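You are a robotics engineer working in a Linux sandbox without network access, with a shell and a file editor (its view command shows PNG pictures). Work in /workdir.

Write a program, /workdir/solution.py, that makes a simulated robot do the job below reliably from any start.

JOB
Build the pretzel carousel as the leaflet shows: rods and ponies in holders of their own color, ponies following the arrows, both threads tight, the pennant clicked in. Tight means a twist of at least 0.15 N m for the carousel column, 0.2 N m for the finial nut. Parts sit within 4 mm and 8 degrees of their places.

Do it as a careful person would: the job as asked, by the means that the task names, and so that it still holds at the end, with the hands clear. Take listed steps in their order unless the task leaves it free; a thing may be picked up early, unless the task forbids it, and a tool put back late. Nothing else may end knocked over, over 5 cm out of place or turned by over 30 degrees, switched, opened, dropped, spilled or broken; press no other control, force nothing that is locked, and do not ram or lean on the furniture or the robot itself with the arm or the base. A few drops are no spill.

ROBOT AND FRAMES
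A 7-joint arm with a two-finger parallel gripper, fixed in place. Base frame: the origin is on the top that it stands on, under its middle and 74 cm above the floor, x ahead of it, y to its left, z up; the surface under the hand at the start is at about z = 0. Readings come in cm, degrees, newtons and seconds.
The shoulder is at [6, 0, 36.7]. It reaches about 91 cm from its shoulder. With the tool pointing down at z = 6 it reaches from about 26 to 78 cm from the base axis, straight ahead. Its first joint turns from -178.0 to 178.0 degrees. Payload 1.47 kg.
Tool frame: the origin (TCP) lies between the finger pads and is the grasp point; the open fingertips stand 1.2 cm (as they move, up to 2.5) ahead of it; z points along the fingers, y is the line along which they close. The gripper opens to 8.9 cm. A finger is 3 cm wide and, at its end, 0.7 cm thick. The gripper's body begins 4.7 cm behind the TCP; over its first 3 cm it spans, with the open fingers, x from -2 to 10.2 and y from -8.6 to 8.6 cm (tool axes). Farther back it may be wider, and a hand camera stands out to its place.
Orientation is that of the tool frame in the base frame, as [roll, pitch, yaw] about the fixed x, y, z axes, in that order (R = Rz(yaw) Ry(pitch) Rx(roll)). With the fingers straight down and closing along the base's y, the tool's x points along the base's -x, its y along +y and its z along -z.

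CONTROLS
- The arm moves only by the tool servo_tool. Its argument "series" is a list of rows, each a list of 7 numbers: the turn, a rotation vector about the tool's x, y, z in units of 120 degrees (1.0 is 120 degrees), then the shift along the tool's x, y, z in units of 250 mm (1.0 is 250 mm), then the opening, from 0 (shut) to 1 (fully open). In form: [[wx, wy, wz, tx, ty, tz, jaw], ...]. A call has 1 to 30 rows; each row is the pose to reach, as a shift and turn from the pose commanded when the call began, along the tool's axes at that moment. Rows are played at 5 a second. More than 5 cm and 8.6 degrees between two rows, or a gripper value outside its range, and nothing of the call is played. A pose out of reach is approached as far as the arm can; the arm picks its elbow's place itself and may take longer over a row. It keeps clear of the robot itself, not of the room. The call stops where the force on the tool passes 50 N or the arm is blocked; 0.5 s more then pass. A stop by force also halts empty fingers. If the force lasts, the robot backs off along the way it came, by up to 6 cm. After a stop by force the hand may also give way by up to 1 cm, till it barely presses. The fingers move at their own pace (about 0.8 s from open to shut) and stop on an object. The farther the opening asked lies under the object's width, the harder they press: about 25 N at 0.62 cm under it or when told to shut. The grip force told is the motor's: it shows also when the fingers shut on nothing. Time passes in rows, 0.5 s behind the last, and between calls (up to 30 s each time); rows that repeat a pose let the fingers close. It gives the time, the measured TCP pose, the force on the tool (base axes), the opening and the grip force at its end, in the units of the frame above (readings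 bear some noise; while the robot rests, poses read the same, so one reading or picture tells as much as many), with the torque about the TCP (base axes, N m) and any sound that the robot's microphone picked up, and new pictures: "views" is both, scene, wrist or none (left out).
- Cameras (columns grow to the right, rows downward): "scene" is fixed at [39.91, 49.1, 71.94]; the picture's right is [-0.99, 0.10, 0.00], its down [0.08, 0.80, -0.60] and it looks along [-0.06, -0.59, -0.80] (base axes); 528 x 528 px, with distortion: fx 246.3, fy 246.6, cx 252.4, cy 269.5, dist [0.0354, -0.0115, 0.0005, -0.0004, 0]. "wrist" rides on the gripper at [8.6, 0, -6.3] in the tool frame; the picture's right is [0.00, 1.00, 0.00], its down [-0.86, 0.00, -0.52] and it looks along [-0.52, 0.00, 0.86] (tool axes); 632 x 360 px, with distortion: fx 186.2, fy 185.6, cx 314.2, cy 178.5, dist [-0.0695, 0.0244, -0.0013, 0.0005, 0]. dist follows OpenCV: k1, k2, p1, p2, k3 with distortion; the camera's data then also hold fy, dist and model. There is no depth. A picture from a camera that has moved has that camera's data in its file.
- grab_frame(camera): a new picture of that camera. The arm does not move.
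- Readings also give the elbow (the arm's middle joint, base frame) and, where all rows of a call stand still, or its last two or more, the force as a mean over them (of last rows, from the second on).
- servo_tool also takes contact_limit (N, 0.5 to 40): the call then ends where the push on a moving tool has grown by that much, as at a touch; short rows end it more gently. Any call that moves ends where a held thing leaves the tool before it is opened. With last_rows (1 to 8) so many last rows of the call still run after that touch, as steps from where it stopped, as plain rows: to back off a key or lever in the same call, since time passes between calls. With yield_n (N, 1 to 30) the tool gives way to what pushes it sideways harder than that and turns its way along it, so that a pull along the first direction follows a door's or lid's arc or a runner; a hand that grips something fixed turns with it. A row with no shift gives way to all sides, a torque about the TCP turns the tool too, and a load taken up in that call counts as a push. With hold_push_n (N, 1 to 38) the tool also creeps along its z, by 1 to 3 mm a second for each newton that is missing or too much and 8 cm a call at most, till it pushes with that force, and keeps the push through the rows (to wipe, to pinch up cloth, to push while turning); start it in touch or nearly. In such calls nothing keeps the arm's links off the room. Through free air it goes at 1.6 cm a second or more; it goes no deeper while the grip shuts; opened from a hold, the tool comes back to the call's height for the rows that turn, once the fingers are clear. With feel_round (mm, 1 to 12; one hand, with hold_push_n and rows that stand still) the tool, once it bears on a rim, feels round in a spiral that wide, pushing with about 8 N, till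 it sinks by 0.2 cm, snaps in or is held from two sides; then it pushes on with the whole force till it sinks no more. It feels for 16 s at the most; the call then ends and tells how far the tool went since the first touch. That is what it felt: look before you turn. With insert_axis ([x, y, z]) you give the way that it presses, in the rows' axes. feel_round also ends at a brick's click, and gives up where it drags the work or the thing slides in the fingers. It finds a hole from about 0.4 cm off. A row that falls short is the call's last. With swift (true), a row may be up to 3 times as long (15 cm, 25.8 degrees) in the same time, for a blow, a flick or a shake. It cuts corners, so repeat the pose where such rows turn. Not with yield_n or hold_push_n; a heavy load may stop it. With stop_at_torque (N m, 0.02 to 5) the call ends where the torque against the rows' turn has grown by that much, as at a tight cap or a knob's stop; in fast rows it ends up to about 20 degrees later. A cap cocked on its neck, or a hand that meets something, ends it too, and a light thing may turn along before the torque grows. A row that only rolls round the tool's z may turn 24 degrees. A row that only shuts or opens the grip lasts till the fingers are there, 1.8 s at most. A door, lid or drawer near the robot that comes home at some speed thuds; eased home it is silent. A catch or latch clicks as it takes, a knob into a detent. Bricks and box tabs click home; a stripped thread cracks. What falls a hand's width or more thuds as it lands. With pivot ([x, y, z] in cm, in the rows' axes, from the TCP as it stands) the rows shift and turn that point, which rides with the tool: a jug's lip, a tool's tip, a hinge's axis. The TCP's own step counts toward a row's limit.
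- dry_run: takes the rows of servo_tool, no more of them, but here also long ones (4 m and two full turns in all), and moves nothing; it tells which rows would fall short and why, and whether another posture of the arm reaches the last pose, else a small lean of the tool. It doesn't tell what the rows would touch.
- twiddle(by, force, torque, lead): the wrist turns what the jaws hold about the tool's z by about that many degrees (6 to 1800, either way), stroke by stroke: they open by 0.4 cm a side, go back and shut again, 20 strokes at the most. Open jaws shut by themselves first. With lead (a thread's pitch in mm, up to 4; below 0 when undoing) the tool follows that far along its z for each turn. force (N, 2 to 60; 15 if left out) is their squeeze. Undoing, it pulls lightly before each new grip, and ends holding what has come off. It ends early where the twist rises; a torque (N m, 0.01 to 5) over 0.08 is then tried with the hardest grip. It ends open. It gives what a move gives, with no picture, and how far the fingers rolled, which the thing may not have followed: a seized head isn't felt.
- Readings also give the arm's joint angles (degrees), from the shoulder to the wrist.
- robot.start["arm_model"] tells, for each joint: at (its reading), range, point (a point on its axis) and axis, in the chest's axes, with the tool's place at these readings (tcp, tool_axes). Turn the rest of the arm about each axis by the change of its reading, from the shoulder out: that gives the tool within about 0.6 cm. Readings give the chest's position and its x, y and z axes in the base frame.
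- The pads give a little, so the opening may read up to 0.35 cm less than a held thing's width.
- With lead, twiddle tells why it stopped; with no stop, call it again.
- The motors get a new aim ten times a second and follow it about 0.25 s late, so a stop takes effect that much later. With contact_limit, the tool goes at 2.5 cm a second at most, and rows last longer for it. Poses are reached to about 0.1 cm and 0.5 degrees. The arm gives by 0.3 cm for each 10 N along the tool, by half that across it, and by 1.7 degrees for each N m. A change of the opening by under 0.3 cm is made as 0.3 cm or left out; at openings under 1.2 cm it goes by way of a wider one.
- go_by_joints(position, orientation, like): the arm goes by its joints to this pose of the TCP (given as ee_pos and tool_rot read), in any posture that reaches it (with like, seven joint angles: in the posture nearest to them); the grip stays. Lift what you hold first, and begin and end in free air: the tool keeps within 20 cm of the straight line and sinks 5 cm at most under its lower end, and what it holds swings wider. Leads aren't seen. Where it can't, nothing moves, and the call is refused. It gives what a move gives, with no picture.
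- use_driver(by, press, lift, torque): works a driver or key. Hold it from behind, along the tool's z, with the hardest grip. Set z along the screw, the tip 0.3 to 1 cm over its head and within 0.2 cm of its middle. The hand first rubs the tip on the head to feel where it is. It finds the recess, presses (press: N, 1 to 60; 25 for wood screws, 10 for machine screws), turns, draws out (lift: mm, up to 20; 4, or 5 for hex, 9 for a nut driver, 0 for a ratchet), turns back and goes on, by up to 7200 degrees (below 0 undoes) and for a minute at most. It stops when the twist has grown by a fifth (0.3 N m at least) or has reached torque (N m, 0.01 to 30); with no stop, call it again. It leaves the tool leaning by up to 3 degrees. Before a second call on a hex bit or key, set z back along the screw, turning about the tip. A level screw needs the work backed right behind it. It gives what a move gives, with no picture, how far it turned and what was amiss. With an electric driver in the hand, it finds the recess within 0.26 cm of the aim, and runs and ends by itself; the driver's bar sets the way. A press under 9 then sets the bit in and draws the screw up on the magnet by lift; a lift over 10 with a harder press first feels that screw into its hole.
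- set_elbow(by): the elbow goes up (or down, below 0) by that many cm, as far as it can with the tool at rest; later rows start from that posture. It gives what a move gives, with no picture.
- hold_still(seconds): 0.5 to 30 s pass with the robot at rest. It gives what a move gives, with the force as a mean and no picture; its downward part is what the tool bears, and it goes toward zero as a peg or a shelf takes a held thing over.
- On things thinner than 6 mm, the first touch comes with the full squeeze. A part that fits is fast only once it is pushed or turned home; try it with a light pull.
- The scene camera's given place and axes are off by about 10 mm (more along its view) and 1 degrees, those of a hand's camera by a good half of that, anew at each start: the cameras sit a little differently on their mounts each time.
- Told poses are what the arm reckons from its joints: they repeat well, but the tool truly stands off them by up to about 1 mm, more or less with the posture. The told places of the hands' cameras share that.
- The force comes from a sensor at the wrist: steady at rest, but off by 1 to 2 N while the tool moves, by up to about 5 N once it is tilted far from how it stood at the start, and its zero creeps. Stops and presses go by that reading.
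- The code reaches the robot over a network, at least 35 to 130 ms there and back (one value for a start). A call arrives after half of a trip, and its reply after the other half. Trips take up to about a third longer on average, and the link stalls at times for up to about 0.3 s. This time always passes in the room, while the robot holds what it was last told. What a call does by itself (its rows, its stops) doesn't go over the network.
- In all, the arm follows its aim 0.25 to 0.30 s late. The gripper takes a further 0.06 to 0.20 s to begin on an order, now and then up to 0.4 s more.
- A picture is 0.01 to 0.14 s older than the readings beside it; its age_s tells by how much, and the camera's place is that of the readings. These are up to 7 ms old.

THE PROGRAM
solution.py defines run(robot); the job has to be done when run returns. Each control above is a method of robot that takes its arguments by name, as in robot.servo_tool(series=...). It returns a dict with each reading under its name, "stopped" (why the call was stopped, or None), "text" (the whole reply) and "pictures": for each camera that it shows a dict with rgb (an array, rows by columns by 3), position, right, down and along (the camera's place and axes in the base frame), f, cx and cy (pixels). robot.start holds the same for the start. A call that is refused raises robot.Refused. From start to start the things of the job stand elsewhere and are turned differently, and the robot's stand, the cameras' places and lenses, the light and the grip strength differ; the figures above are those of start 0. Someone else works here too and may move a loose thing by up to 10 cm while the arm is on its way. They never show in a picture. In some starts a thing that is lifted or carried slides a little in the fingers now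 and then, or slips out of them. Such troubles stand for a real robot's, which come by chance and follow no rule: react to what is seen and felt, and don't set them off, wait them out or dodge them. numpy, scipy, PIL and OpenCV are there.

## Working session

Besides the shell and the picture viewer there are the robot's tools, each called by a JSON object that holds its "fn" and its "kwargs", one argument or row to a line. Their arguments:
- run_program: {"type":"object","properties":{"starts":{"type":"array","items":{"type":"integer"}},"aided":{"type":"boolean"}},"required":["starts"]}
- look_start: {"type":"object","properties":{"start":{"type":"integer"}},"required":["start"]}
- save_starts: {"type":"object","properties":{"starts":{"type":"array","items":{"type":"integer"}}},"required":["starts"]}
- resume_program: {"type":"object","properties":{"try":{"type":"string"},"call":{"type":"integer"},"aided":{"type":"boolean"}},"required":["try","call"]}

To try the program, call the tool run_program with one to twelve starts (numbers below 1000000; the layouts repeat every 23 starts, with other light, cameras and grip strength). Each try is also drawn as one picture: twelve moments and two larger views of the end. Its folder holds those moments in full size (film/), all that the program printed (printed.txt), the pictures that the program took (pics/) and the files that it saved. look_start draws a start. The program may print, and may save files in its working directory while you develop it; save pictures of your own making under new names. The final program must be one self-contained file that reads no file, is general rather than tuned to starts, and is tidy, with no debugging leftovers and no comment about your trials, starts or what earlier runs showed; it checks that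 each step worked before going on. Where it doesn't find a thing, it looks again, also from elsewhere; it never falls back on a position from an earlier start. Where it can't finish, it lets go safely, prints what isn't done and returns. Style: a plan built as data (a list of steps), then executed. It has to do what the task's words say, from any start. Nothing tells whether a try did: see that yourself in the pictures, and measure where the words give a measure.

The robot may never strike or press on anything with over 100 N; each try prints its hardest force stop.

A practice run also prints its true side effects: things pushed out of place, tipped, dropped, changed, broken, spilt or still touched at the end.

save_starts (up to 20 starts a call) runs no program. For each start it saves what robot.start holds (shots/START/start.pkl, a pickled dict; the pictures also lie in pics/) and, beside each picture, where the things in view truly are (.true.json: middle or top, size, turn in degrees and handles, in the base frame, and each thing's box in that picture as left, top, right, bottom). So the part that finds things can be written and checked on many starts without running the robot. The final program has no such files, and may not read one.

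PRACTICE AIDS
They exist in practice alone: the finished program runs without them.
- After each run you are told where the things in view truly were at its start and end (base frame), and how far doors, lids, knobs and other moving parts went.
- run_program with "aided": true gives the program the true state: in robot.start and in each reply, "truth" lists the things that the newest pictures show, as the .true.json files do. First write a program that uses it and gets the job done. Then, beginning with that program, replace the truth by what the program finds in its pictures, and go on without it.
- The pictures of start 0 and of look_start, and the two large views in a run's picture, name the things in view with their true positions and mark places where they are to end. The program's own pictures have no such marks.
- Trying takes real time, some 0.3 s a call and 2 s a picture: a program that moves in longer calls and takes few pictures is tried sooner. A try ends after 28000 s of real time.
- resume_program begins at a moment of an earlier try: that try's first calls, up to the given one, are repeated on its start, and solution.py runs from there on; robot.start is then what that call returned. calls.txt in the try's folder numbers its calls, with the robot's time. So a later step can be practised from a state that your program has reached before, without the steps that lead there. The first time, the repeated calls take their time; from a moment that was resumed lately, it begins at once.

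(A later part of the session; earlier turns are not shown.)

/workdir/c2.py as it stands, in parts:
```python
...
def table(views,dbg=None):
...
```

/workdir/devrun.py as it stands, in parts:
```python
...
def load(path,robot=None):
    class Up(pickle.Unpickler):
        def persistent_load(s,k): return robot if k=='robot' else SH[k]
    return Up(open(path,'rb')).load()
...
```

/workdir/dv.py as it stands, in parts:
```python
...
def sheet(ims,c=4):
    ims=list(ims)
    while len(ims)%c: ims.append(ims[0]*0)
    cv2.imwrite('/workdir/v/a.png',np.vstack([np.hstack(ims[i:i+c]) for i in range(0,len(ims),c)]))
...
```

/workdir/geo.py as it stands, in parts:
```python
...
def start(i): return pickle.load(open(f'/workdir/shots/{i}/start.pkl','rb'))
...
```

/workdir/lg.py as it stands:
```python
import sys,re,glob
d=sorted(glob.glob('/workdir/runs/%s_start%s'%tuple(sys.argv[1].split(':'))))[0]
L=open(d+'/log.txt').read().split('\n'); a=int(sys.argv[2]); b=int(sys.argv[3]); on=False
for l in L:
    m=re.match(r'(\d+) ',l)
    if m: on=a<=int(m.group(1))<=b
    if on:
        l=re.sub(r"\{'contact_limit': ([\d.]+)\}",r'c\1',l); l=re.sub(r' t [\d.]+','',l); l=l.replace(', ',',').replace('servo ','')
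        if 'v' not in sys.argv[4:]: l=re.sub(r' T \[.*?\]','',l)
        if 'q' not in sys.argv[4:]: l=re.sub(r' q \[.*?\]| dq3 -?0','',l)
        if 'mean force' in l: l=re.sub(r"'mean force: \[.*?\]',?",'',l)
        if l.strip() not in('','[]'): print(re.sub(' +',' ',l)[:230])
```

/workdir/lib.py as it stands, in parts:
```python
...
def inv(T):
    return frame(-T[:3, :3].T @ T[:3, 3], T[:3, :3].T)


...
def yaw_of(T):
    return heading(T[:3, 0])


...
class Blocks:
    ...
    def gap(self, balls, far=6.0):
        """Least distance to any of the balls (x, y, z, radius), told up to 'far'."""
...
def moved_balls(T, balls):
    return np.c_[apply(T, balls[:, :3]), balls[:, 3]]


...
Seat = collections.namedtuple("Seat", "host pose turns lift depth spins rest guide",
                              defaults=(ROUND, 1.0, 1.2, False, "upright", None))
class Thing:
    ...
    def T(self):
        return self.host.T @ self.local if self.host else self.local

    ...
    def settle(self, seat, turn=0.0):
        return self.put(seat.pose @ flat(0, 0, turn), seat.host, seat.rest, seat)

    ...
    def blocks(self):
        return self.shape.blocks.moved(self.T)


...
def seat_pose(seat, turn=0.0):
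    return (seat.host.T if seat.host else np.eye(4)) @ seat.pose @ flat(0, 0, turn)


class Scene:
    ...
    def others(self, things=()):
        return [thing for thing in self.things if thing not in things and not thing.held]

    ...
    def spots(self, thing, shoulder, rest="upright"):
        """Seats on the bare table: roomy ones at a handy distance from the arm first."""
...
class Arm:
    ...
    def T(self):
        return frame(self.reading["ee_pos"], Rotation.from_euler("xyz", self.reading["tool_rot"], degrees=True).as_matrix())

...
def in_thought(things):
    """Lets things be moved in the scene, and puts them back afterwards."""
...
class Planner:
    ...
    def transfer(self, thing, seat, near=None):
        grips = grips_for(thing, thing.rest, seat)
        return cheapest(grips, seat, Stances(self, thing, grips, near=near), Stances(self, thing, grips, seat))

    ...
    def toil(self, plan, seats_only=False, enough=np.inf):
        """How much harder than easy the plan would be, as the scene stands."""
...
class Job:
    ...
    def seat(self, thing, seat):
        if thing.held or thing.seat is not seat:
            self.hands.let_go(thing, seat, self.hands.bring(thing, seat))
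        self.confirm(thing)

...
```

```bash
cd /workdir; cat dev.py dv.py t_job.py t_slide.py ed.py; nproc; free -g
```

```text
# development wrapper: logs every call and keeps every picture
import sys; sys.path.insert(0,'/workdir')
import pickle, time, numpy as np
SKIP=('time','ee_pos','tool_rot','contact_force','torque','gripper_width','gripper_force','joint angles','elbow','chest position','chest axes',"joints allow a turn about the tool's z of",'stops so far','mean force','hardest press of base, trunk or arm so far')
def P(*a):
    with open('log.txt','a') as f: print(*a,file=f)
class Spy:
    def __init__(s,r): s.r=r; s.start=r.start; s.Refused=r.Refused; s.last=r.start; s.n=0; s.calls=0; s.truth=None
    def __getattr__(s,name):
        def f(**k):
            s.calls+=1
            try: l=getattr(s.r,name)(**k)
            except s.Refused as e: s.calls-=1; P(s.calls,name,'REFUSED',e,{a:np.round(b,1).tolist() for a,b in k.items() if a in('position','orientation','like')}); raise
            if name=='grab_frame':
                d=dict(l['pictures'][k['camera']]); d.update(ee_pos=s.last['ee_pos'],tool_rot=s.last['tool_rot'],w=s.last['gripper_width'],q=s.last['joint angles'],truth=l.get('truth'))
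                s.truth=l.get('truth'); pickle.dump(d,open('p%03d.pkl'%s.n,'wb')); P(s.calls,'pic p%03d'%s.n); s.n+=1
                return l
            o={a:(np.round(b,2).tolist() if not isinstance(b,str) else b) for a,b in k.items() if a not in('series','views','position','orientation','like')}
            q=np.array(l['joint angles']); ex=''
            if 'like' in k: ex='dq %.0f'%np.abs(q-k['like']).max()
            elif 'series' in k: ex='n%d d%.2f dq3 %.0f'%(len(k['series']),25*np.linalg.norm(k['series'][-1][3:6]),q[2]-s.last['joint angles'][2])
            P(s.calls,name[:5],o or '',ex,'t',l['time'],l['ee_pos'],l['tool_rot'],'F',l['contact_force'],'T',l['torque'],'w',l['gripper_width'],'q',[round(x) for x in q])
            t=[x for x in l['text'].split('\n') if x.split(':')[0] not in SKIP]
            if t: P('   ',[x.replace('the force on the tool changed by as much as was asked','TOUCH').split('; the commanded')[0] for x in t])
            s.last=l
            return l
        return f
import sys; sys.path.insert(0,'/workdir')
import pickle,glob,time
from lib import *
import geo
np.set_printoptions(precision=2,suppress=True,linewidth=170)
def rpy(r): return Rotation.from_euler('xyz',r,degrees=True).as_matrix()
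def pview(path,mount=np.eye(4)):
    p=pickle.load(open(path,'rb')); v=View(p,mount,hand_blocks(p['w']).moved(frame(p['ee_pos'],rpy(p['tool_rot'])))); v.pic=p; return v
def rdir(run,st=''): return sorted(glob.glob(f'/workdir/runs/{run}_start{st or "*"}'))
def true_things(truth):
    out=[]
    for t in truth:
        n=t['name']; c=np.array(t['centre']); z0=t['foot_top_z'][0]
        sh={'base':BASE,'guide':GUIDE,'rod':ROD,'pony':PONY,'canopy':CANOPY,'column':COLUMN,'nut':NUT}.get(n.split()[-1])
        if sh is None: continue
        th=Thing(n,sh,n.split()[0] if sh in(ROD,PONY) else None)
        if sh is COLUMN and t['tilt']>45: th.put(flat(c[0],c[1],t['yaw'])@flat(-8.54,0)@sh.rests['lying'].pose)
        else: th.put(flat(c[0],c[1],t['yaw'],z0))
        out.append(th)
    return out
def overlay(things,v,size=400,hiders=Blocks(),pad=8,label=''):
    P,uv,n=seen_outline(things,v,hiders)
    if not len(uv): return np.zeros((size,size,3),np.uint8)
    m=(uv.min(0)+uv.max(0))/2; h=np.ptp(uv,axis=0).max()/2+pad; k=size/2/h
    M=np.array([[k,0,size/2-k*m[0]],[0,k,size/2-k*m[1]]])
    im=cv2.warpAffine(v.rgb.astype(np.uint8)[:,:,::-1],M,(size,size),flags=cv2.INTER_CUBIC)
    for q in uv: cv2.circle(im,tuple(np.round((M@[*q,1])*16).astype(int)),14,(0,0,255),-1,cv2.LINE_AA,4)
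    cv2.putText(im,label,(3,14),0,.5,(0,255,255))
    return im
def sheet(ims,c=4):
    ims=list(ims)
    while len(ims)%c: ims.append(ims[0]*0)
    cv2.imwrite('/workdir/v/a.png',np.vstack([np.hstack(ims[i:i+c]) for i in range(0,len(ims),c)]))
def true_holders(th):
    rods=[t for t in th if t.shape is ROD]; pk=np.mean([t.T[:3,3] for t in rods if t.colour=='pink'],0); wh=np.mean([t.T[:3,3] for t in rods if t.colour=='white'],0)
    c=(pk+wh)/2+(wh-pk)/11.4*(-1.9); rack=Thing('rack',RACK).put(flat(c[0],c[1],heading(pk-wh)-90))
    po=[t for t in th if t.shape is PONY]; c=np.mean([t.T[:3,3] for t in po],0); tray=Thing('tray',TRAY).put(flat(c[0],c[1],yaw_of(po[0].T)))
    return rack,tray
def full_truth(st):
    T=geo.truth(st%23); o={}
    for t in T: o[(t['name'],tuple(np.round(t['centre'],0)))]=t
    return list(o.values())
import sys; sys.path.insert(0,'/workdir')
import devrun, collections
from lib import *
def lean(T): return np.degrees(np.arcsin(-T[2,0]))
def why(pl,thing,seat,grips):
    S=Stances(pl,thing,grips,seat); C=collections.defaultdict(collections.Counter)
    for k,(g,T) in enumerate(S.ways):
        key=(g.width,round(lean(T@g.pose)))
        if not S.postures[k]: C[key]['ik']+=1; continue
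        tool=T@g.pose
        if not np.isfinite(S.crampedness(g,T)):
            f=S.blocks.gap(moved_balls(tool,np.r_[finger_balls(g.opening),finger_balls(g.width)])); p=S.blocks.gap(moved_balls(tool,palm_balls(g.opening)))
            C[key]['fing' if f<0.1 else 'palm' if p<0.4 else 'own/spin']+=1; continue
        if C[key]['OK']>1: continue
        while np.isfinite(S.cost[k]) and not S.work_out(k): pass
        if k in S.paths: C[key]['OK']+=1; C[key]['c']=round(S.cost[k],1); continue
        own=thing.shape.blocks.moved(T).gap(moved_balls(tool,hand_balls(g.opening)))
        C[key]['ownfinger' if own<0.05 else 'path']+=1
    return ' '.join('%s%s'%(k,{a:b for a,b in v.items() if b}) for k,v in C.items()).replace("'",'').replace('np.float64','')
if __name__=='__main__':
    job,plan,k=devrun.load(sys.argv[1]); s=plan[k]; t=s.thing; pl=job.planner
    print(t,t.T[:3,3],seat_pose(s.seat)[:3,3],'q',job.arm.joints)
    print('  pick',why(pl,t,None,t.shape.rests[t.rest].grips))
    print('  seat',why(pl,t,s.seat,grips_for(t,"upright",s.seat)))
import sys,glob,pickle,numpy as np
sys.path.insert(0,'/workdir')
import devrun
from lib import *
for a in sys.argv[1:]:
    d=sorted(glob.glob('/workdir/runs/%s_start%s'%tuple(a.split(':'))))[0]; print('==',a)
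    last=None
    for f in sorted(glob.glob(d+'/s[0-9]*.pkl')):
        n=f[-7:-4]; e=devrun.load(f)
        if not e.arm.guests: last=None; continue
        t=e.arm.guests[0]; p=pickle.load(open(d+'/p%s.pkl'%n,'rb'))
        c=[x for x in (p['truth'] or []) if x['name'].split()[-1]==t.name.split()[-1]]
        if not c: continue
        x=min(c,key=lambda x:norm(t.T[:3,3]-x['centre']+ (0,0,x['size'][2]/2)))
        loc=apply(inv(e.arm.T),x['centre'])
        if last is None: print('\n',n,t,end=': '); last=loc; print('tilt',x['tilt'],end=' ')
        else: print(np.round(loc-last,1),x['tilt'],end=' ')
    print()
def sub(path, a, b, n=1):
    path='/workdir/src/'+path if not path.startswith('/') else path
    s=open(path).read(); assert a in s,(path,a); open(path,'w').write(s.replace(a,b,n))
def between(path, a, b, new):
    path='/workdir/src/'+path
    s=open(path).read(); i=s.index(a); j=s.index(b,i) if b else len(s); open(path,'w').write(s[:i]+new+s[j:])
2
               total        used        free      shared  buff/cache   available
Mem:               3           0           3           0           0           3
Swap:              0           0           0
```

```bash
cd /workdir; for s in 3 15 16 19 22; do echo == $s; grep -n '^##' runs/032_start$s/log.txt | cut -c1-150; done; ls runs/032_start22 | head -50
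```

```text
== 3
44:## prepared 17 [64s]
71:## step 2: the column doesn't go in [108s]
85:## step 2: the column doesn't go in [125s]
99:## step 2: the column doesn't go in [143s]
114:## step 2: the column doesn't go in [168s]
128:## step 2: the column doesn't go in [184s]
143:## step 2: the column doesn't go in [208s]
146:## not done: step 2 failed for the column [212s]
147:## end real 212s cpu 19s mem 219
== 15
46:## prepared 18 [149s]
55:## step 1: the base is not where it was [173s]
90:## step 1: the base is in place [213s]
173:## step 2: the column is in place [383s]
215:## step 3: the rod guide is in place [442s]
251:## step 4: the white rod is in place [486s]
285:## step 4: the white rod is in place [528s]
319:## step 4: the white rod is in place [569s]
354:## step 4: the pink rod is in place [610s]
388:## step 4: the pink rod is in place [650s]
423:## step 4: the pink rod is in place [690s]
457:## step 5: the purple pony is in place [731s]
494:## step 5: the yellow pony is in place [771s]
535:## step 5: the purple pony is in place [821s]
572:## step 5: the blue pony is in place [872s]
630:## step 5: the yellow pony doesn't go in [970s]
649:## step 5: the yellow pony is not where it was [992s]
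659:## step 5: the yellow pony is in place [999s]
719:## step 5: the blue pony is in place [1073s]
755:## step 6: the canopy is in place [1117s]
827:## step 7: the finial nut is in place [1446s]
870:## step 8: the pennant is in place [1498s]
871:## end real 1498s cpu 77s mem 219
== 16
44:## prepared 18 [179s]
73:## step 1: the base is in place [232s]
152:## step 2: the column is in place [405s]
193:## step 3: the rod guide is in place [467s]
228:## step 4: the white rod is in place [509s]
262:## step 4: the white rod is in place [552s]
296:## step 4: the white rod is in place [592s]
331:## step 4: the pink rod is in place [632s]
365:## step 4: the pink rod is in place [673s]
400:## step 4: the pink rod is in place [717s]
401:## step 5: no grip serves for the purple pony [718s]
402:## step 5: no grip serves for the purple pony [720s]
403:## step 5: no grip serves for the purple pony [721s]
404:## step 5: no grip serves for the purple pony [722s]
405:## step 5: no grip serves for the purple pony [724s]
406:## step 5: no grip serves for the purple pony [725s]
407:## not done: step 5 failed for the purple pony [725s]
408:## end real 725s cpu 99s mem 217
== 19
43:## prepared 17 [55s]
123:## step 2: the column is in place [252s]
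163:## step 3: the rod guide is in place [309s]
198:## step 4: the white rod is in place [351s]
232:## step 4: the white rod is in place [388s]
266:## step 4: the white rod is in place [425s]
301:## step 4: the pink rod is in place [463s]
335:## step 4: the pink rod is in place [505s]
370:## step 4: the pink rod is in place [547s]
407:## step 5: the purple pony is in place [600s]
440:## step 5: the purple pony is in place [633s]
474:## step 5: the yellow pony is in place [673s]
507:## step 5: the blue pony is in place [714s]
547:## step 5: the yellow pony is in place [759s]
556:## step 5: go_by_joints was refused: it found no way there; nothing moved [764s]
564:## step 5: go_by_joints was refused: it found no way there; nothing moved [767s]
629:## step 5: the blue pony is in place [847s]
665:## step 6: the canopy is in place [892s]
714:## step 7: the finial nut is in place [1250s]
715:## step 8: no grip serves for the pennant [1251s]
716:## step 8: no grip serves for the pennant [1252s]
717:## step 8: no grip serves for the pennant [1254s]
718:## step 8: no grip serves for the pennant [1255s]
719:## step 8: no grip serves for the pennant [1256s]
720:## step 8: no grip serves for the pennant [1258s]
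721:## not done: step 8 failed for the pennant [1258s]
722:## end real 1258s cpu 49s mem 218
== 22
43:## prepared 17 [70s]
124:## step 2: the column is in place [257s]
160:## step 3: the rod guide is in place [298s]
195:## step 4: the white rod is in place [342s]
229:## step 4: the white rod is in place [381s]
263:## step 4: the white rod is in place [417s]
298:## step 4: the pink rod is in place [453s]
332:## step 4: the pink rod is in place [491s]
367:## step 4: the pink rod is in place [530s]
410:## step 5: there is no free way [599s]
413:## step 5: the arm was stopped on its way: the arm was blocked; the commanded pose is now the measured one [609s]
431:## step 5: the purple pony is in place [630s]
468:## step 5: the purple pony is in place [666s]
504:## step 5: the yellow pony is not where it was [729s]
519:## step 5: no grip serves for the yellow pony [738s]
520:## step 5: no grip serves for the yellow pony [738s]
521:## step 5: no grip serves for the yellow pony [738s]
522:## step 5: no grip serves for the yellow pony [739s]
523:## step 5: no grip serves for the yellow pony [739s]
524:## not done: step 5 failed for the yellow pony [739s]
525:## end real 739s cpu 43s mem 219
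calls.txt
errs.pkl
film
film.png
job0028.pkl
job0089.pkl
job0114.pkl
job0137.pkl
job0159.pkl
job0181.pkl
job0204.pkl
job0226.pkl
job0249.pkl
job0293.pkl
job0317.pkl
log.txt
p000.pkl
p001.pkl
p002.pkl
p003.pkl
p004.pkl
p005.pkl
p006.pkl
p007.pkl
p008.pkl
p009.pkl
p010.pkl
p011.pkl
p012.pkl
p013.pkl
p014.pkl
p015.pkl
p016.pkl
p017.pkl
p018.pkl
p019.pkl
p020.pkl
p021.pkl
p022.pkl
p023.pkl
p024.pkl
p025.pkl
p026.pkl
p027.pkl
p028.pkl
p029.pkl
p030.pkl
p031.pkl
p032.pkl
p033.pkl
```

```bash
cd /workdir; ls runs/032_start16/job* | tail -1; ls runs/032_start19/job* | tail -1; python t_job.py $(ls runs/032_start16/job* | tail -1); python t_job.py $(ls runs/032_start19/job* | tail -1); python lg.py 032:22 249 275 q
```

```text
runs/032_start16/job0272.pkl
runs/032_start19/job0486.pkl
purple pony [ 31.90200991 -22.86184853   0.99999946] [27.71808762 12.89137613  2.60000016] q [ 33.    7.3   1.6 114.    0.   88.4   0.9]
  pick (5.3, -45){OK: 2, c: (1.3)} (5.3, -30){OK: 2, c: (1.1)} (5.3, -15){OK: 2, c: (0.9)} (5.3, 0){OK: 2, c: (1.4)} (5.3, 15){OK: 2, c: (0.8)} (5.3, 30){OK: 2, palm: 2} (5.3, 45){OK: 1, palm: 1} (5.3, -38){OK: 2, c: (1.2)} (5.3, -22){OK: 2, c: (0.8)} (5.3, 22){OK: 1, c: (0.2), palm: 1} (5.3, 38){OK: 2, palm: 2} (0.8, -45){OK: 1, c: (0.9), path: 1} (0.8, -30){OK: 2, c: (1.5)} (0.8, -15){OK: 2, c: (1.2)} (0.8, 0){OK: 2, c: (1.2)} (0.8, 15){OK: 2, c: (1.1)} (0.8, 30){OK: 2, c: (1.2)} (0.8, 45){path: 1, palm: 1}
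  seat (5.3, -45){ik: 2, palm: 2} (5.3, -30){ik: 1, palm: 1} (5.3, -15){palm: 2} (5.3, 0){palm: 2} (5.3, 15){palm: 1, path: 1} (5.3, 30){palm: 2, ik: 2} (5.3, 45){palm: 1, ik: 1} (5.3, -38){ik: 2, palm: 2} (5.3, -22){palm: 2} (5.3, 22){palm: 1, path: 1} (5.3, 38){palm: 2, ik: 2} (0.8, -45){palm: 2} (0.8, -30){fing: 2} (0.8, -15){palm: 2} (0.8, 0){palm: 2} (0.8, 15){palm: 2} (0.8, 30){fing: 2} (0.8, 45){palm: 2}
pennant [16.81601302 21.93921365  1.26999988] [32.25236587 36.03476968 20.60000018] q [  21.2   -0.9   32.7  127.7    0.5   53.  -114.9]
  pick (0.6, -38){fing: 1} (0.6, -23){fing: 1} (0.6, -8){fing: 1} (0.6, 7){fing: 1} (0.6, 22){fing: 1} (0.6, 37){fing: 1} (0.6, 52){fing: 1} (0.6, -52){fing: 1} (0.6, -37){ik: 1} (0.6, -22){fing: 1} (0.6, -7){fing: 1} (0.6, 8){fing: 1} (0.6, 23){fing: 1} (0.6, 38){fing: 1} (0.6, -39){fing: 1, palm: 1} (0.6, -24){fing: 2} (0.6, -9){fing: 2} (0.6, 6){fing: 2} (0.6, 21){fing: 1, ik: 1} (0.6, 36){fing: 1, ik: 1} (0.6, 51){palm: 1, ik: 1} (0.6, -51){palm: 1, ik: 1} (0.6, -36){fing: 1, ik: 1} (0.6, -21){fing: 1, ik: 1} (0.6, -6){fing: 2} (0.6, 9){fing: 2} (0.6, 24){fing: 2} (0.6, 39){fing: 1, palm: 1} (0.6, -41){fing: 1, palm: 1} (0.6, -26){fing: 1, ownfinger: 1} (0.6, -11){fing: 2} (0.6, 4){fing: 2} (0.6, 19){fing: 2} (0.6, 34){fing: 2} (0.6, 49){ownfinger: 1, fing: 1} (0.6, -49){ownfinger: 1, fing: 1} (0.6, -34){fing: 2} (0.6, -19){fing: 2} (0.6, -4){fing: 2} (0.6, 11){fing: 2} (0.6, 26){fing: 1, palm: 1} (0.6, 41){fing: 1, palm: 1}
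  seat (0.6, -45){OK: 2} (0.6, -30){OK: 2} (0.6, -15){OK: 2} (0.6, 0){OK: 2} (0.6, 15){OK: 2} (0.6, 30){OK: 2} (0.6, 45){OK: 2}
249 pic p068
 fit pink rod n37 m0.86 [-0.06 0.02 0. ] [0. 0.4 0. ] | err [0. 0.09] z0 2.6/2.6 tilt 0
## step 4: the pink rod is in place [530s]
250 n1 d0.00 dq3 0 [42.57,5.51,28.55] [179.9,14.9,-69.3] F [-0.3,0.7,-0.1] w 2.05 q [0,-12,0,137,16,62,62]
251 go_by dq 2 [21.7,-28.54,21.45] [179.9,14.9,-125.6] F [-0.4,0.4,-0.1] w 2.05 q [-67,-11,-2,148,15,52,47]
252 pic p069
 fit purple pony n52 m0.94 [0.04 0.11 0.01] [-0. -0. -0.8] | err [0.12 0.11] z0 1.0/1.0 tilt 0 dyaw -0.2
253 c7.0 n5 d11.30 dq3 0 [21.72,-28.38,10.19] [179.9,14.9,-126.0] F [-0.4,0.4,-0.1] w 2.05 q [-64,8,-1,151,26,31,37]
254 pic p070
 fit purple pony n41 m0.76 [-0.07 -0.06 -0.01] [-0. -0. 0.1] | err [0.05 0.05] z0 1.0/1.0 tilt 0 dyaw -0.1
255 c7.0 n2 d1.90 dq3 1 [21.7,-28.38,8.36] [179.9,14.9,-126.0] F [-0.5,0.5,0.1] w 2.05 q [-64,12,-1,151,29,28,34]
256 c4.0 n5 d1.60 dq3 1 [21.69,-28.44,6.68] [179.9,14.9,-126.0] F [-0.4,0.6,-0.1] w 2.05 q [-65,16,0,150,32,25,31]
257 n1 d0.00 dq3 0 [21.69,-28.44,6.68] [179.9,14.9,-126.0] F [-0.3,0.6,-0.2] w 0.8 q [-65,16,0,150,32,25,31]
258 pic p071
 fit purple pony HELD n25 m0.84 [-0.02 0.01 0.3 ] [-0. -0. -0.] | err [0.05 0.05] z0 1.3/1.0 tilt 0 dyaw 0.0
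259 n3 d1.60 dq3 -1 [21.71,-28.44,8.23] [179.9,14.9,-126.0] F [-0.7,0.5,-0.2] w 0.8 q [-64,12,-1,150,29,28,34]
260 n13 d13.20 dq3 -4 [21.71,-28.52,21.54] [179.9,14.8,-126.0] F [-0.4,0.4,-0.1] w 0.8 q [-64,-12,-5,148,15,52,48]
261 go_by dq 2 [21.67,-28.54,21.47] [-179.9,15.1,54.6] F [-0.2,0.5,0.0] w 0.8 q [-52,-20,-2,159,-25,39,-90]
262 pic p072
 fit purple pony HELD n25 m0.84 [ 0.03 -0.01 0.14] [ 0. 0. -0.] | err [ 0.01 -0.03] z0 15.9/15.8 tilt 0 dyaw 0.6
263 c7.0 n5 d11.31 dq3 -1 [21.62,-28.58,10.15] [-179.9,15.1,54.4] F [-0.4,0.7,0.1] w 0.8 q [-58,5,-4,158,-53,17,-64]
264 pic p073
 fit purple pony HELD n25 m0.84 [ 0.05 -0.03 0.15] [ 0. 0. -0.] | err [-0.02 -0.09] z0 4.6/4.5 tilt 0 dyaw 0.4
265 c7.0 n2 d1.90 dq3 -2 [21.67,-28.58,8.31] [-179.9,15.1,54.5] F [-0.3,0.8,0.3] w 0.8 q [-57,10,-6,156,-62,14,-57]
266 c3.0 n11 d2.26 dq3 -1 [21.62,-28.62,7.48] [-179.9,15.1,54.5] F [-0.3,0.8,-0.1] w 0.8 q [-56,12,-7,155,-65,13,-53]
 ['stopped in row 6: TOUCH']
267 c5.0 n16 d1.46 dq3 -1 [21.71,-28.48,6.66] [-179.9,15.0,54.5] F [-0.1,0.7,0.4] w 0.8 q [-55,14,-8,154,-69,12,-50]
 ['stopped in row 11: TOUCH']
268 n1 d0.00 dq3 -0 [21.66,-28.51,6.67] [179.9,14.9,54.7] F [-0.3,0.2,0.1] w 2.05 q [-56,14,-8,154,-70,12,-50]
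269 n3 d1.62 dq3 2 [21.56,-28.59,8.28] [179.9,14.9,54.7] F [-0.2,0.2,-0.2] w 2.05 q [-57,10,-6,156,-62,14,-57]
270 n13 d13.21 dq3 2 [21.57,-28.55,21.5] [179.9,14.9,54.7] F [0.1,0.4,0.0] w 2.05 q [-51,-21,-4,159,-25,39,-90]
271 n1 d0.00 dq3 0 [21.56,-28.55,21.47] [179.9,14.9,54.7] F [0.0,0.3,-0.1] w 6.47 q [-51,-21,-4,159,-25,39,-90]
272 go_by dq 1 [21.9,-28.65,20.42] [179.9,29.9,-35.4] F [-0.1,0.5,0.0] w 6.47 q [-53,6,-1,131,-10,72,-14]
273 pic p074
 fit purple pony n44 m0.80 [0.06 0.08 0. ] [-0. -0. 0.6] | err [-0.06 -0.03] z0 1.0/1.0 tilt 0 dyaw 0.2
274 c7.0 n5 d11.30 dq3 1 [21.9,-28.57,9.07] [179.9,29.9,-34.8] F [0.1,0.7,0.2] w 6.47 q [-54,22,0,133,-12,54,-11]
275 pic p075
 fit purple pony n47 m0.79 [ 0.01 0.01 -0.01] [ 0. -0. 0.] | err [-0.05 -0.02] z0 1.0/1.0 tilt 0 dyaw 0.3
```

View /workdir/runs/032_start16/film.png

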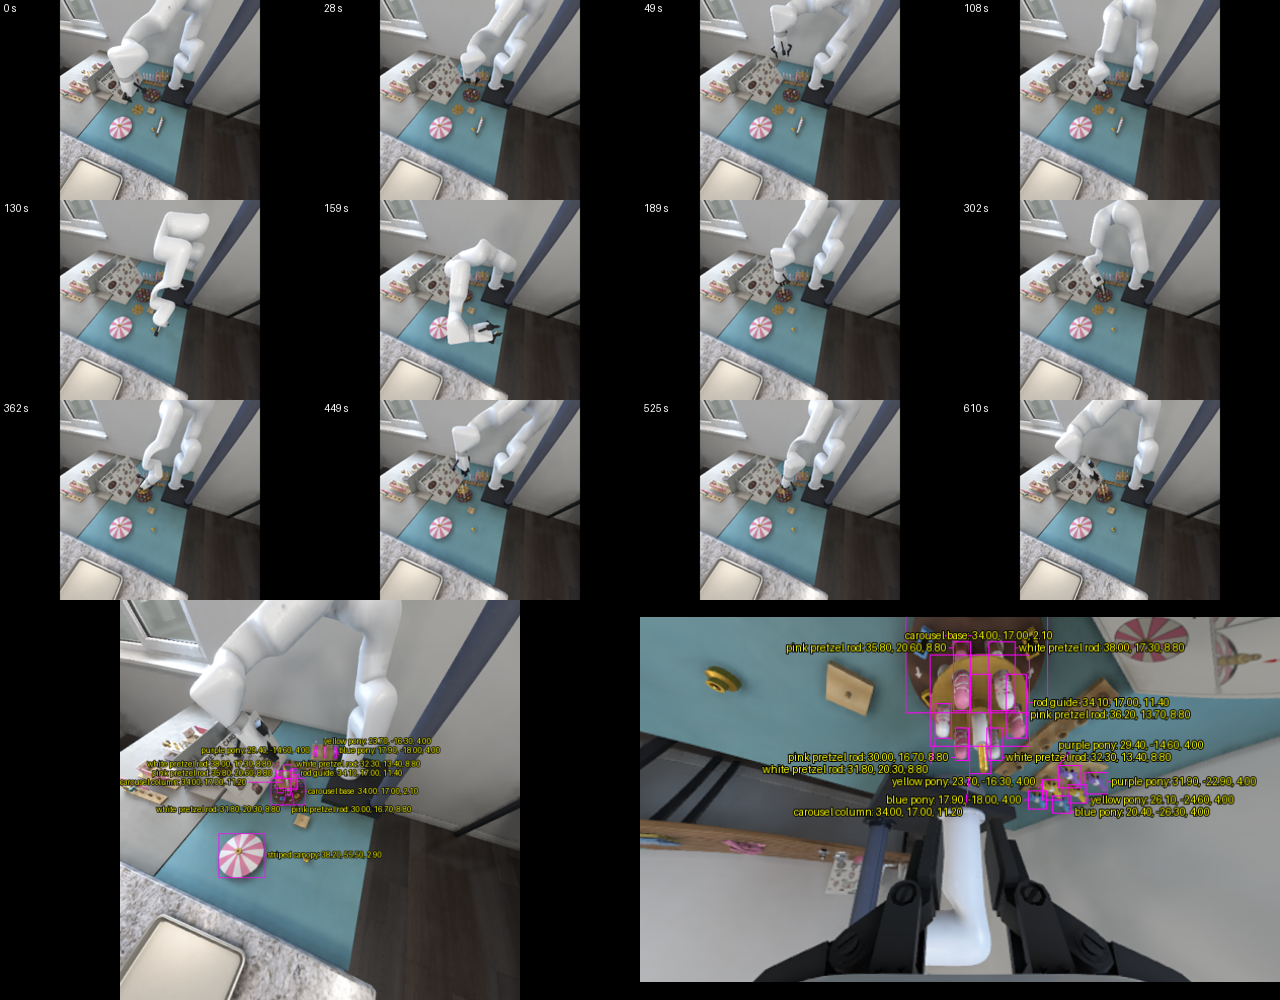

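```bash
cd /workdir; cat > t_y.py <<'E'
import sys; sys.path.insert(0,'/workdir')
import devrun,glob
from lib import *
from t_job import why
d='runs/032_start16/'
for f in sorted(glob.glob(d+'job*.pkl')):
    job,plan,k=devrun.load(f); b=job.kit.base
    print(f[-11:],k,plan[k].thing,b.T[:2,3].round(2),round(yaw_of(b.T),1))
job,plan,k=devrun.load(sorted(glob.glob(d+'job*.pkl'))[0])
print(seat_pose(plan[0].seat,plan[0].seat.turns[0])[:2,3],yaw_of(seat_pose(plan[0].seat,plan[0].seat.turns[0])))
job.motion.caution=1.3
print(job.planner.toil(plan), job.planner.toil(plan[1:]))
E
python t_y.py; python - <<'E'
import sys; sys.path.insert(0,'/workdir')
import devrun,glob
from lib import *
job,plan,k=devrun.load('/workdir/runs/032_start19/job0486.pkl')
p=job.kit.pennant
print(p.T.round(2)); print(job.kit.rack.T.round(2))
for t in job.scene.others([p]): print(t,t.blocks().gap(moved_balls(p.T,p.shape.balls)))
print('room',job.scene.table.room.gap(moved_balls(p.T,p.shape.balls)))
job,plan,k=devrun.load(sorted(glob.glob('/workdir/runs/032_start19/job*.pkl'))[0])
p=job.kit.pennant
print(p.T.round(2)); print(job.kit.rack.T.round(2))
E
```

```text
job0029.pkl 0 base [26.5  14.08] 93.7
job0050.pkl 1 column [33.92 16.95] 93.9
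job0109.pkl 2 rod guide [34.09 17.03] 93.8
job0137.pkl 3 white rod [34.1  16.96] 93.9
job0160.pkl 4 white rod [33.99 17.05] 93.8
job0182.pkl 5 white rod [33.96 17.  ] 93.8
job0204.pkl 6 pink rod [33.98 17.06] 93.7
job0227.pkl 7 pink rod [34.03 17.02] 94.0
job0249.pkl 8 pink rod [34.   17.09] 93.6
job0272.pkl 9 purple pony [33.9  17.03] 93.8
[34. 17.] 93.735395901129
100.0 200.0
[[-6.000e-02  1.000e+00 -1.000e-02  1.682e+01]
 [-9.900e-01 -6.000e-02 -1.200e-01  2.194e+01]
 [-1.200e-01  0.000e+00  9.900e-01  1.270e+00]
 [ 0.000e+00  0.000e+00  0.000e+00  1.000e+00]]
[[ 0.06 -1.   -0.   28.6 ]
 [ 1.    0.06  0.   21.27]
 [-0.   -0.    1.   -0.  ]
 [ 0.    0.    0.    1.  ]]
base 6.0
leaflet 6.0
canopy 6.0
rod rack -0.7673911530744628
pink rod 6.0
pink rod 6.0
pink rod 6.0
white rod 6.0
white rod 6.0
white rod 6.0
pony tray 6.0
blue pony 6.0
yellow pony 6.0
purple pony 6.0
blue pony 6.0
yellow pony 6.0
purple pony 6.0
rod guide 6.0
peg block 6.0
column 6.0
finial nut 6.0
room 2.762678733936592
[[-6.000e-02  1.000e+00 -1.000e-02  1.682e+01]
 [-9.900e-01 -6.000e-02 -1.200e-01  2.194e+01]
 [-1.200e-01  0.000e+00  9.900e-01  1.270e+00]
 [ 0.000e+00  0.000e+00  0.000e+00  1.000e+00]]
[[ 0.06 -1.   -0.   28.6 ]
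 [ 1.    0.06  0.   21.27]
 [-0.   -0.    1.   -0.  ]
 [ 0.    0.    0.    1.  ]]
```

```bash
cd /workdir; python lg.py 032:22 276 293 q;  python lg.py 032:22 317 345 q; grep -n "^##" runs/032_start22/log.txt | tail -12 >/dev/null
```

```text
276 c7.0 n2 d1.90 dq3 -0 [21.89,-28.59,7.15] [179.9,29.9,-34.8] F [-0.1,0.8,0.1] w 6.47 q [-54,25,-1,132,-12,52,-10]
277 c4.0 n6 d1.60 dq3 -0 [21.88,-28.6,5.57] [179.9,29.9,-34.8] F [-0.1,0.5,0.0] w 6.47 q [-54,28,-1,132,-13,49,-10]
278 n1 d0.00 dq3 0 [21.88,-28.6,5.58] [179.9,29.9,-34.8] F [0.0,0.7,0.5] w 5.28 q [-54,28,-1,132,-13,49,-10]
279 pic p076
 fit purple pony HELD n47 m0.60 [-0. 0.03 0.02] [ 0. -0. -0.] | err [0.01 0.04] z0 1.0/1.0 tilt 1 dyaw 0.2
280 n3 d1.60 dq3 0 [21.89,-28.57,7.2] [179.9,29.9,-34.8] F [-0.2,0.6,-0.3] w 5.28 q [-54,25,-1,132,-12,52,-10]
281 n13 d13.20 dq3 -0 [21.9,-28.65,20.41] [179.9,29.9,-34.8] F [-0.1,0.6,-0.1] w 5.28 q [-53,6,-1,131,-10,72,-14]
## step 5: there is no free way [599s]
282 go_by dq 14 [33.28,4.52,30.95] [-179.2,29.9,151.8] F [-0.2,0.5,-0.1] w 5.28 q [57,-64,-24,167,-54,73,-92]
 ['the upper arm leant on something,up to 38 N','stopped: the arm was blocked']
## step 5: the arm was stopped on its way: the arm was blocked; the commanded pose is now the measured one [609s]
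283 go_by dq 2 [28.24,4.09,24.42] [-168.6,34.5,151.5] F [0.2,0.4,-0.1] w 5.28 q [65,-57,-20,175,-54,78,-73]
284 go_by dq 2 [31.84,9.42,17.52] [-179.9,29.8,170.9] F [-0.8,0.6,-0.4] w 5.28 q [42,-34,-28,179,-84,27,-80]
285 pic p077
 fit purple pony HELD n47 m0.55 [ 0.01 -0.01 0.04] [-0. 0. 0.] | err [ 0.05 -0.02] z0 13.0/12.9 tilt 2 dyaw -0.1
 fit base n351 m0.89 [ 0.1 -0.01 -0.01] [-0. -0. 0.1] | err [0.12 0.1 ] z0 -0.0/0.0 tilt 0 dyaw -0.2
286 c7.0 n4 d6.90 dq3 -4 [31.97,9.32,10.68] [-179.9,29.8,170.9] F [-0.1,0.6,-0.3] w 5.28 q [52,-4,-32,168,-125,19,-30]
287 pic p078
 fit purple pony HELD n48 m0.48 [ 0. -0.04 -0. ] [0. 0. 0.] | err [ 0.07 -0.05] z0 6.1/6.0 tilt 2 dyaw -0.1
 fit base n241 m0.78 [ 0.01 -0.04 -0.02] [ 0. -0. -0.2] | err [0.14 0.06] z0 -0.0/0.0 tilt 0 dyaw -0.4
288 c7.0 n2 d1.50 dq3 1 [31.96,9.43,9.15] [-179.9,29.8,171.0] F [-0.1,0.4,-0.3] w 5.28 q [53,2,-31,166,-132,19,-18]
289 c3.0 n12 d2.66 dq3 4 [32.01,9.46,7.19] [-180.0,29.8,170.9] F [-0.5,1.4,0.4] w 5.28 q [53,9,-27,163,-139,20,-6]
 ['stopped in row 10: TOUCH']
290 n1 d0.00 dq3 0 [32.05,9.35,7.19] [-180.0,29.8,170.9] F [-0.3,0.8,0.1] w 6.47 q [53,9,-27,163,-140,20,-5]
291 n3 d1.99 dq3 -4 [31.92,9.33,9.16] [-180.0,29.8,170.9] F [-0.3,0.5,-0.3] w 6.47 q [53,2,-31,166,-132,19,-18]
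292 n9 d8.40 dq3 3 [31.82,9.38,17.57] [-180.0,29.8,170.9] F [-0.4,0.3,-0.3] w 6.47 q [42,-35,-28,179,-84,27,-80]
293 pic p079
 fit purple pony n45 m0.76 [ 0.02 -0.05 0.01] [ 0.6 -0.2 0.8] | err [ 0.1 -0.01] z0 2.6/2.6 tilt 0 dyaw 0.4
## step 5: the purple pony is in place [630s]
317 pic p085
 fit purple pony n44 m0.82 [0.06 0.02 0.01] [0.1 0. 0.4] | err [-0.04 -0.05] z0 2.6/2.6 tilt 0 dyaw 0.1
## step 5: the purple pony is in place [666s]
318 n1 d0.00 dq3 0 [46.9,7.05,19.86] [-179.9,14.8,-9.3] F [-0.2,0.4,0.2] w 6.47 q [8,11,0,125,5,59,14]
319 go_by dq 2 [16.6,-24.94,13.09] [180.0,22.1,144.7] F [-0.3,0.3,0.1] w 6.47 q [-57,-13,-2,172,90,8,68]
320 pic p086
 fit yellow pony n45 m0.82 [ 0.11 -0. -0.01] [-0. 0. 0.2] | err [ 0.1 -0.04] z0 1.0/1.0 tilt 0 dyaw -0.2
321 c7.0 n3 d4.10 dq3 -1 [16.83,-25.01,9.01] [180.0,22.1,144.7] F [-0.3,0.1,-0.2] w 6.47 q [-59,3,-3,164,122,12,33]
322 pic p087
 fit yellow pony n45 m0.69 [ 0.01 0.03 -0.02] [-0. 0. -0.2] | err [ 0.11 -0.01] z0 1.0/1.0 tilt 0 dyaw -0.4
323 c7.0 n2 d1.90 dq3 -2 [16.79,-24.93,7.12] [180.0,22.0,144.7] F [0.0,0.5,0.0] w 6.47 q [-59,8,-5,161,130,14,23]
324 c4.0 n6 d1.60 dq3 -2 [16.79,-24.96,5.54] [180.0,22.1,144.7] F [-0.5,0.2,0.2] w 6.47 q [-58,13,-7,160,134,17,17]
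325 n1 d0.00 dq3 0 [16.79,-24.96,5.57] [180.0,22.1,144.7] F [-0.4,0.5,1.4] w 5.33 q [-58,13,-7,160,134,17,18]
326 pic p088
 fit yellow pony HELD n28 m0.43 [ 0. 0.01 -0.09] [ 0. -0. -0.] | err [ 0.1 -0.03] z0 0.9/1.0 tilt 0 dyaw -0.3
327 n3 d1.60 dq3 2 [16.79,-24.94,7.14] [180.0,22.1,144.7] F [-0.6,0.6,-0.3] w 5.28 q [-58,8,-5,161,130,14,23]
328 n7 d6.00 dq3 2 [16.7,-24.97,13.12] [-180.0,22.0,144.6] F [-0.6,0.2,0.2] w 5.28 q [-56,-13,-3,172,89,8,69]
329 go_by dq 1 [47.84,10.56,32.01] [-166.8,-14.7,33.6] F [-0.4,0.3,0.1] w 5.28 q [35,-13,-28,134,16,52,-36]
330 go_by dq 0 [36.65,15.27,19.9] [179.9,22.1,111.0] F [-0.6,0.4,0.2] w 5.28 q [38,-7,0,148,-29,49,-52]
331 pic p089
 fit yellow pony HELD n49 m0.59 [-0.01 -0.01 -0.03] [ 0. -0. -0.] | err [-0.02 -0.06] z0 15.3/15.2 tilt 2 dyaw 0.0
 fit base n305 m0.81 [ 0.14 -0.06 -0.08] [-0. 0. -0.2] | err [ 0.09 -0.02] z0 -0.1/0.0 tilt 0 dyaw -0.6
332 c7.0 n5 d9.26 dq3 -1 [36.79,15.12,10.65] [180.0,22.0,110.5] F [-0.2,0.3,-0.1] w 5.25 q [36,10,-2,148,-40,34,-40]
333 pic p090
 fit yellow pony HELD n47 m0.43 [-0.07 -0.03 -0.22] [ 0. -0. 0.] | err [-0.04 -0.03] z0 5.9/5.6 tilt 5 dyaw 0.5
 fit base n179 m0.75 [ 0.01 -0.03 -0.08] [0. 0. 0.2] | err [ 0.1 -0.05] z0 -0.1/0.0 tilt 0 dyaw -0.4
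334 c7.0 n2 d1.50 dq3 -1 [36.84,15.08,9.19] [180.0,22.0,110.5] F [-0.4,0.2,0.1] w 5.25 q [36,13,-2,148,-42,32,-38]
335 c3.0 n12 d2.66 dq3 -0 [36.9,15.09,8.32] [180.0,22.0,110.5] F [-0.6,0.1,-0.3] w 5.15 q [36,15,-2,147,-44,31,-36]
 ['stopped in row 6: TOUCH']
336 c5.0 n20 d1.81 dq3 -0 [36.86,15.14,8.13] [180.0,22.0,110.5] F [-0.2,0.3,0.2] w 5.15 q [36,15,-3,147,-44,30,-36]
 ['stopped in row 6: TOUCH']
337 {'hold_push_n': 5,'feel_round': 4,'insert_axis': [0.37,-0.0,0.93]} n3 d0.00 dq3 1 [36.79,15.42,7.48] [-179.4,22.0,110.8] F [-0.5,0.4,1.2] w 5.15 q [36,17,-2,146,-44,30,-36]
 ['the tool went since the first touch: [-0.12,0.32,-0.6]','stopped in row 3: it sank and bears again,or is held from two sides']
338 n1 d0.00 dq3 0 [36.79,15.42,7.47] [-179.4,22.0,110.8] F [-0.6,0.0,0.1] w 6.53 q [36,17,-2,146,-44,30,-36]
339 n3 d1.71 dq3 1 [36.8,15.17,9.14] [-179.4,22.0,110.8] F [-0.4,0.3,-0.1] w 6.53 q [35,13,-1,147,-42,32,-38]
340 n10 d10.76 dq3 3 [36.68,15.25,19.91] [-179.4,22.0,110.8] F [-0.2,-0.2,0.1] w 6.53 q [35,-6,2,148,-28,49,-53]
341 pic p091
 fit yellow pony n44 m0.36 [-0.16 0.09 -0.01] [-1. -2.3 0.6] | err [-0.6 -0.84] z0 2.6/2.4 tilt 30 dyaw 8.2
## step 5: the yellow pony is not where it was [729s]
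342 pic p092
 fit base n344 m0.74 [-0.02 0.04 -0.06] [-0. 0. -0.1] | err [ 0.08 -0.01] z0 -0.1/0.0 tilt 0 dyaw -0.5
343 go_by dq 3 [33.05,16.41,26.14] [179.7,-31.2,-19.9] F [-0.7,0.0,-0.1] w 6.53 q [43,-35,3,165,-40,44,94]
344 pic p093
345 go_by dq 1 [36.15,10.96,26.18] [180.0,-31.0,80.2] F [-0.1,0.4,0.4] w 6.53 q [4,-30,-1,160,41,49,-104]
```

```bash
cd /workdir; python - <<'E'
import sys; sys.path.insert(0,'/workdir')
from dv import *
import devrun
ims=[]
for st in (22,19,16):
    s=pickle.load(open(f'runs/032_start{st}/start.pkl','rb')); ims.append(np.asarray(s['pictures']['scene']['rgb']).astype(np.uint8)[:,:,::-1]); print(st,np.round(s['pictures']['scene']['position'],0))
    job,plan,k=devrun.load(sorted(glob.glob(f'runs/032_start{st}/job*.pkl'))[0]); t=job.scene.table; print(t.T[:2,3],yaw_of(t.T),t.half, inv(t.T)[:2,3])
sheet(ims,3)
E
```

```text
22 [22. 64. 56.]
[42.75  6.25] 45.0 [61.52 41.37] [-34.65  25.81]
19 [40. 64. 56.]
[26.5 34.5] 90.0 [59.5 39.5] [-34.5  26.5]
16 [ 5. 64. 72.]
[27.  15.5] 90.0 [60.5 41. ] [-15.5  27. ]
```

View /workdir/v/a.png

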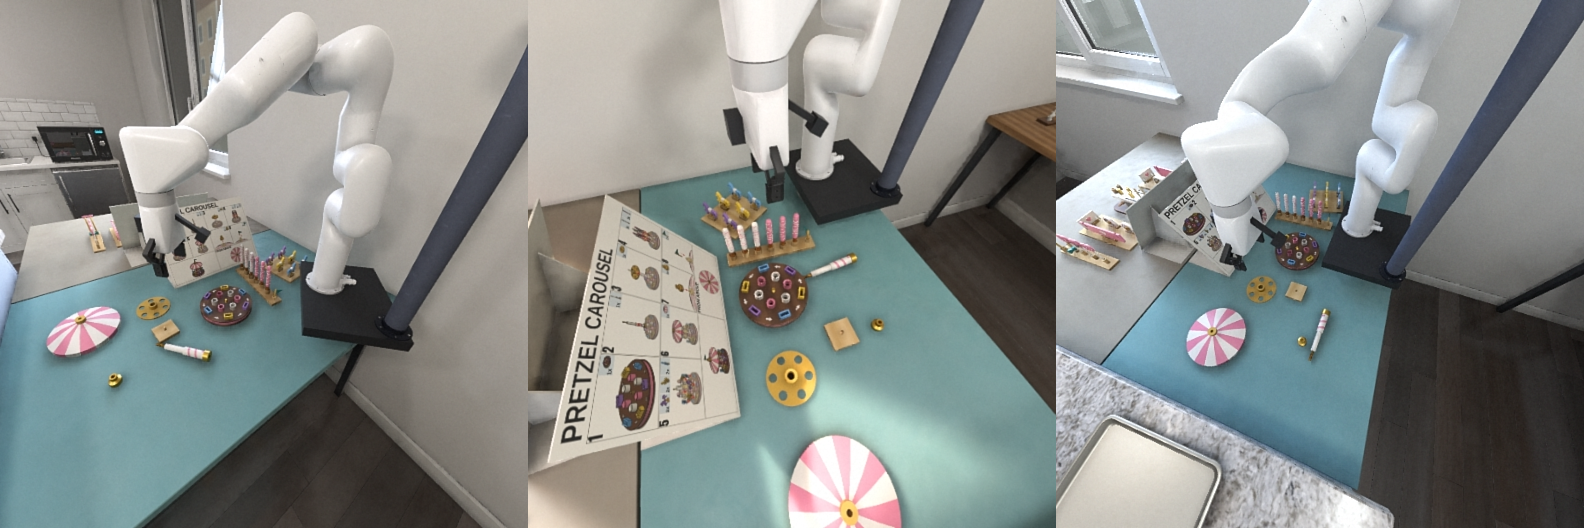

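```bash
cd /workdir; cat t_plan.py; cat > t_y.py <<'E'
import sys; sys.path.insert(0,'/workdir')
import devrun,glob,time
from lib import *
from t_job import why
d='runs/032_start16/'
job,plan,k=devrun.load(sorted(glob.glob(d+'job*.pkl'))[0]); plan=plan[1:]
job.motion.caution=1.3; pl=job.planner; base=job.kit.base
sites = [Seat(None, base.T)] + list(itertools.islice(pl.scene.spots(base, pl.motion.kin.shoulder), 14))
for site in sites:
    o=[]
    for turn in (0,20,-20):
        with in_thought([base]):
            base.settle(site,turn); t=time.time(); o.append(round(pl.toil(plan,True),1))
    m=pl.transfer(base,site)
    print(site.pose[:2,3].round(0),o,m and round(m.cost,1),round(time.time()-t,1))
E
python t_y.py
```

```text
import sys; sys.path.insert(0,'/workdir')
from dv import *
import os
def offline(d):
    """scene from the six survey pictures of a run folder"""
    st=pickle.load(open(d+'/start.pkl','rb')); f=d+'/stock.pkl'
    V=[pview(p) for p in sorted(glob.glob(d+'/p0*.pkl'))[:6]]
    class R: start=st
    scene=Scene(Table(V)); eyes=Eyes(Mover(Arm(R),Motion(st),scene)); kit=Kit()
    if os.path.exists(f):
        S,m=pickle.load(open(f,'rb'))
        for v in V: v.T=v.told@m
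        for t,(T,rest) in zip(kit.loose,S): t.put(T,rest=rest); scene.things+=t.family()
        scene.explored=True
    else:
        eyes.arm.slide=lambda *a:0; eyes.survey=lambda *a:V
        eyes.take_stock(kit); pickle.dump(([(t.T,t.rest) for t in kit.loose],eyes.mount),open(f,'wb'))
    eyes.read_colours(kit,V)
    tp=[t for t in true_things(full_truth(int(d.split('start')[1]))) if t.shape is PONY][0]
    for p in kit.ponies:
        if turn_between(p.T,tp.T)>90: p.local=p.local@flat(0,0,180)
    kit.pennant.local=kit.pennant.seat.pose@flat(0,0,180)@PENNANT_SAG
    return kit,scene,eyes
def lean(T): return np.degrees(np.arcsin(-T[2,0]))
if __name__=='__main__':
  for a in sys.argv[1:]:
    d=rdir(*a.split(':'))[0]; kit,scene,eyes=offline(d); pl=Planner(eyes.motion,scene); sh=eyes.motion.kin.shoulder
    out=[]; t0=time.time(); plan=make_plan(kit,sh); r0=norm((kit.base.T[:3,3]-sh)[:2])
    eyes.motion.caution=1.3; site=pl.better_site(kit.base,plan); t1=time.time()-t0
    if site: out.append('SITE moved %.0f'%norm((seat_pose(site)-kit.base.T)[:3,3])); kit.base.settle(site,site.turns[0])
    for s in plan:
        eyes.motion.caution=1; m=pl.next_move(s.thing,s.seat); b=''
        if not m: eyes.motion.caution=.5; m=pl.next_move(s.thing,s.seat); b='B'
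        if not m or m.cost>4.5 or b: out.append(s.thing.name[-3:]+(' --' if not m else ' %s%.1f%s'%(b,m.cost,'' if m.seat is s.seat else '*')))
        s.thing.settle(s.seat,s.seat.turns[0])
    print(a,'r%.0f>%.0f %.0fs'%(r0,norm((kit.base.T[:3,3]-sh)[:2]),t1),'|'.join(out),flush=True)
[27. 14.] [200.0, 200.0, 200.0] 0.2 1.3
[34. 17.] [100.0, 100.0, 100.0] 0.2 1.2
[ 50. -25.] [300.0, 300.0, 300.0] 0.2 1.2
[ -0. -29.] [200.0, 400.0, 300.0] 0.2 1.2
[26. 17.] [200.0, 200.0, 300.0] 0.2 1.4
[  8. -31.] [300.0, 300.0, 300.0] 0.2 1.5
[16. 59.] [100.0, 200.0, 200.0] 0.2 1.3
[ 0. 61.] [300.0, 200.0, 200.0] 0.2 1.5
[26.  9.] [300.0, 300.0, 300.0] 0.2 1.2
[ 8. 63.] [500.0, 400.0, 400.0] 0.3 1.6
```

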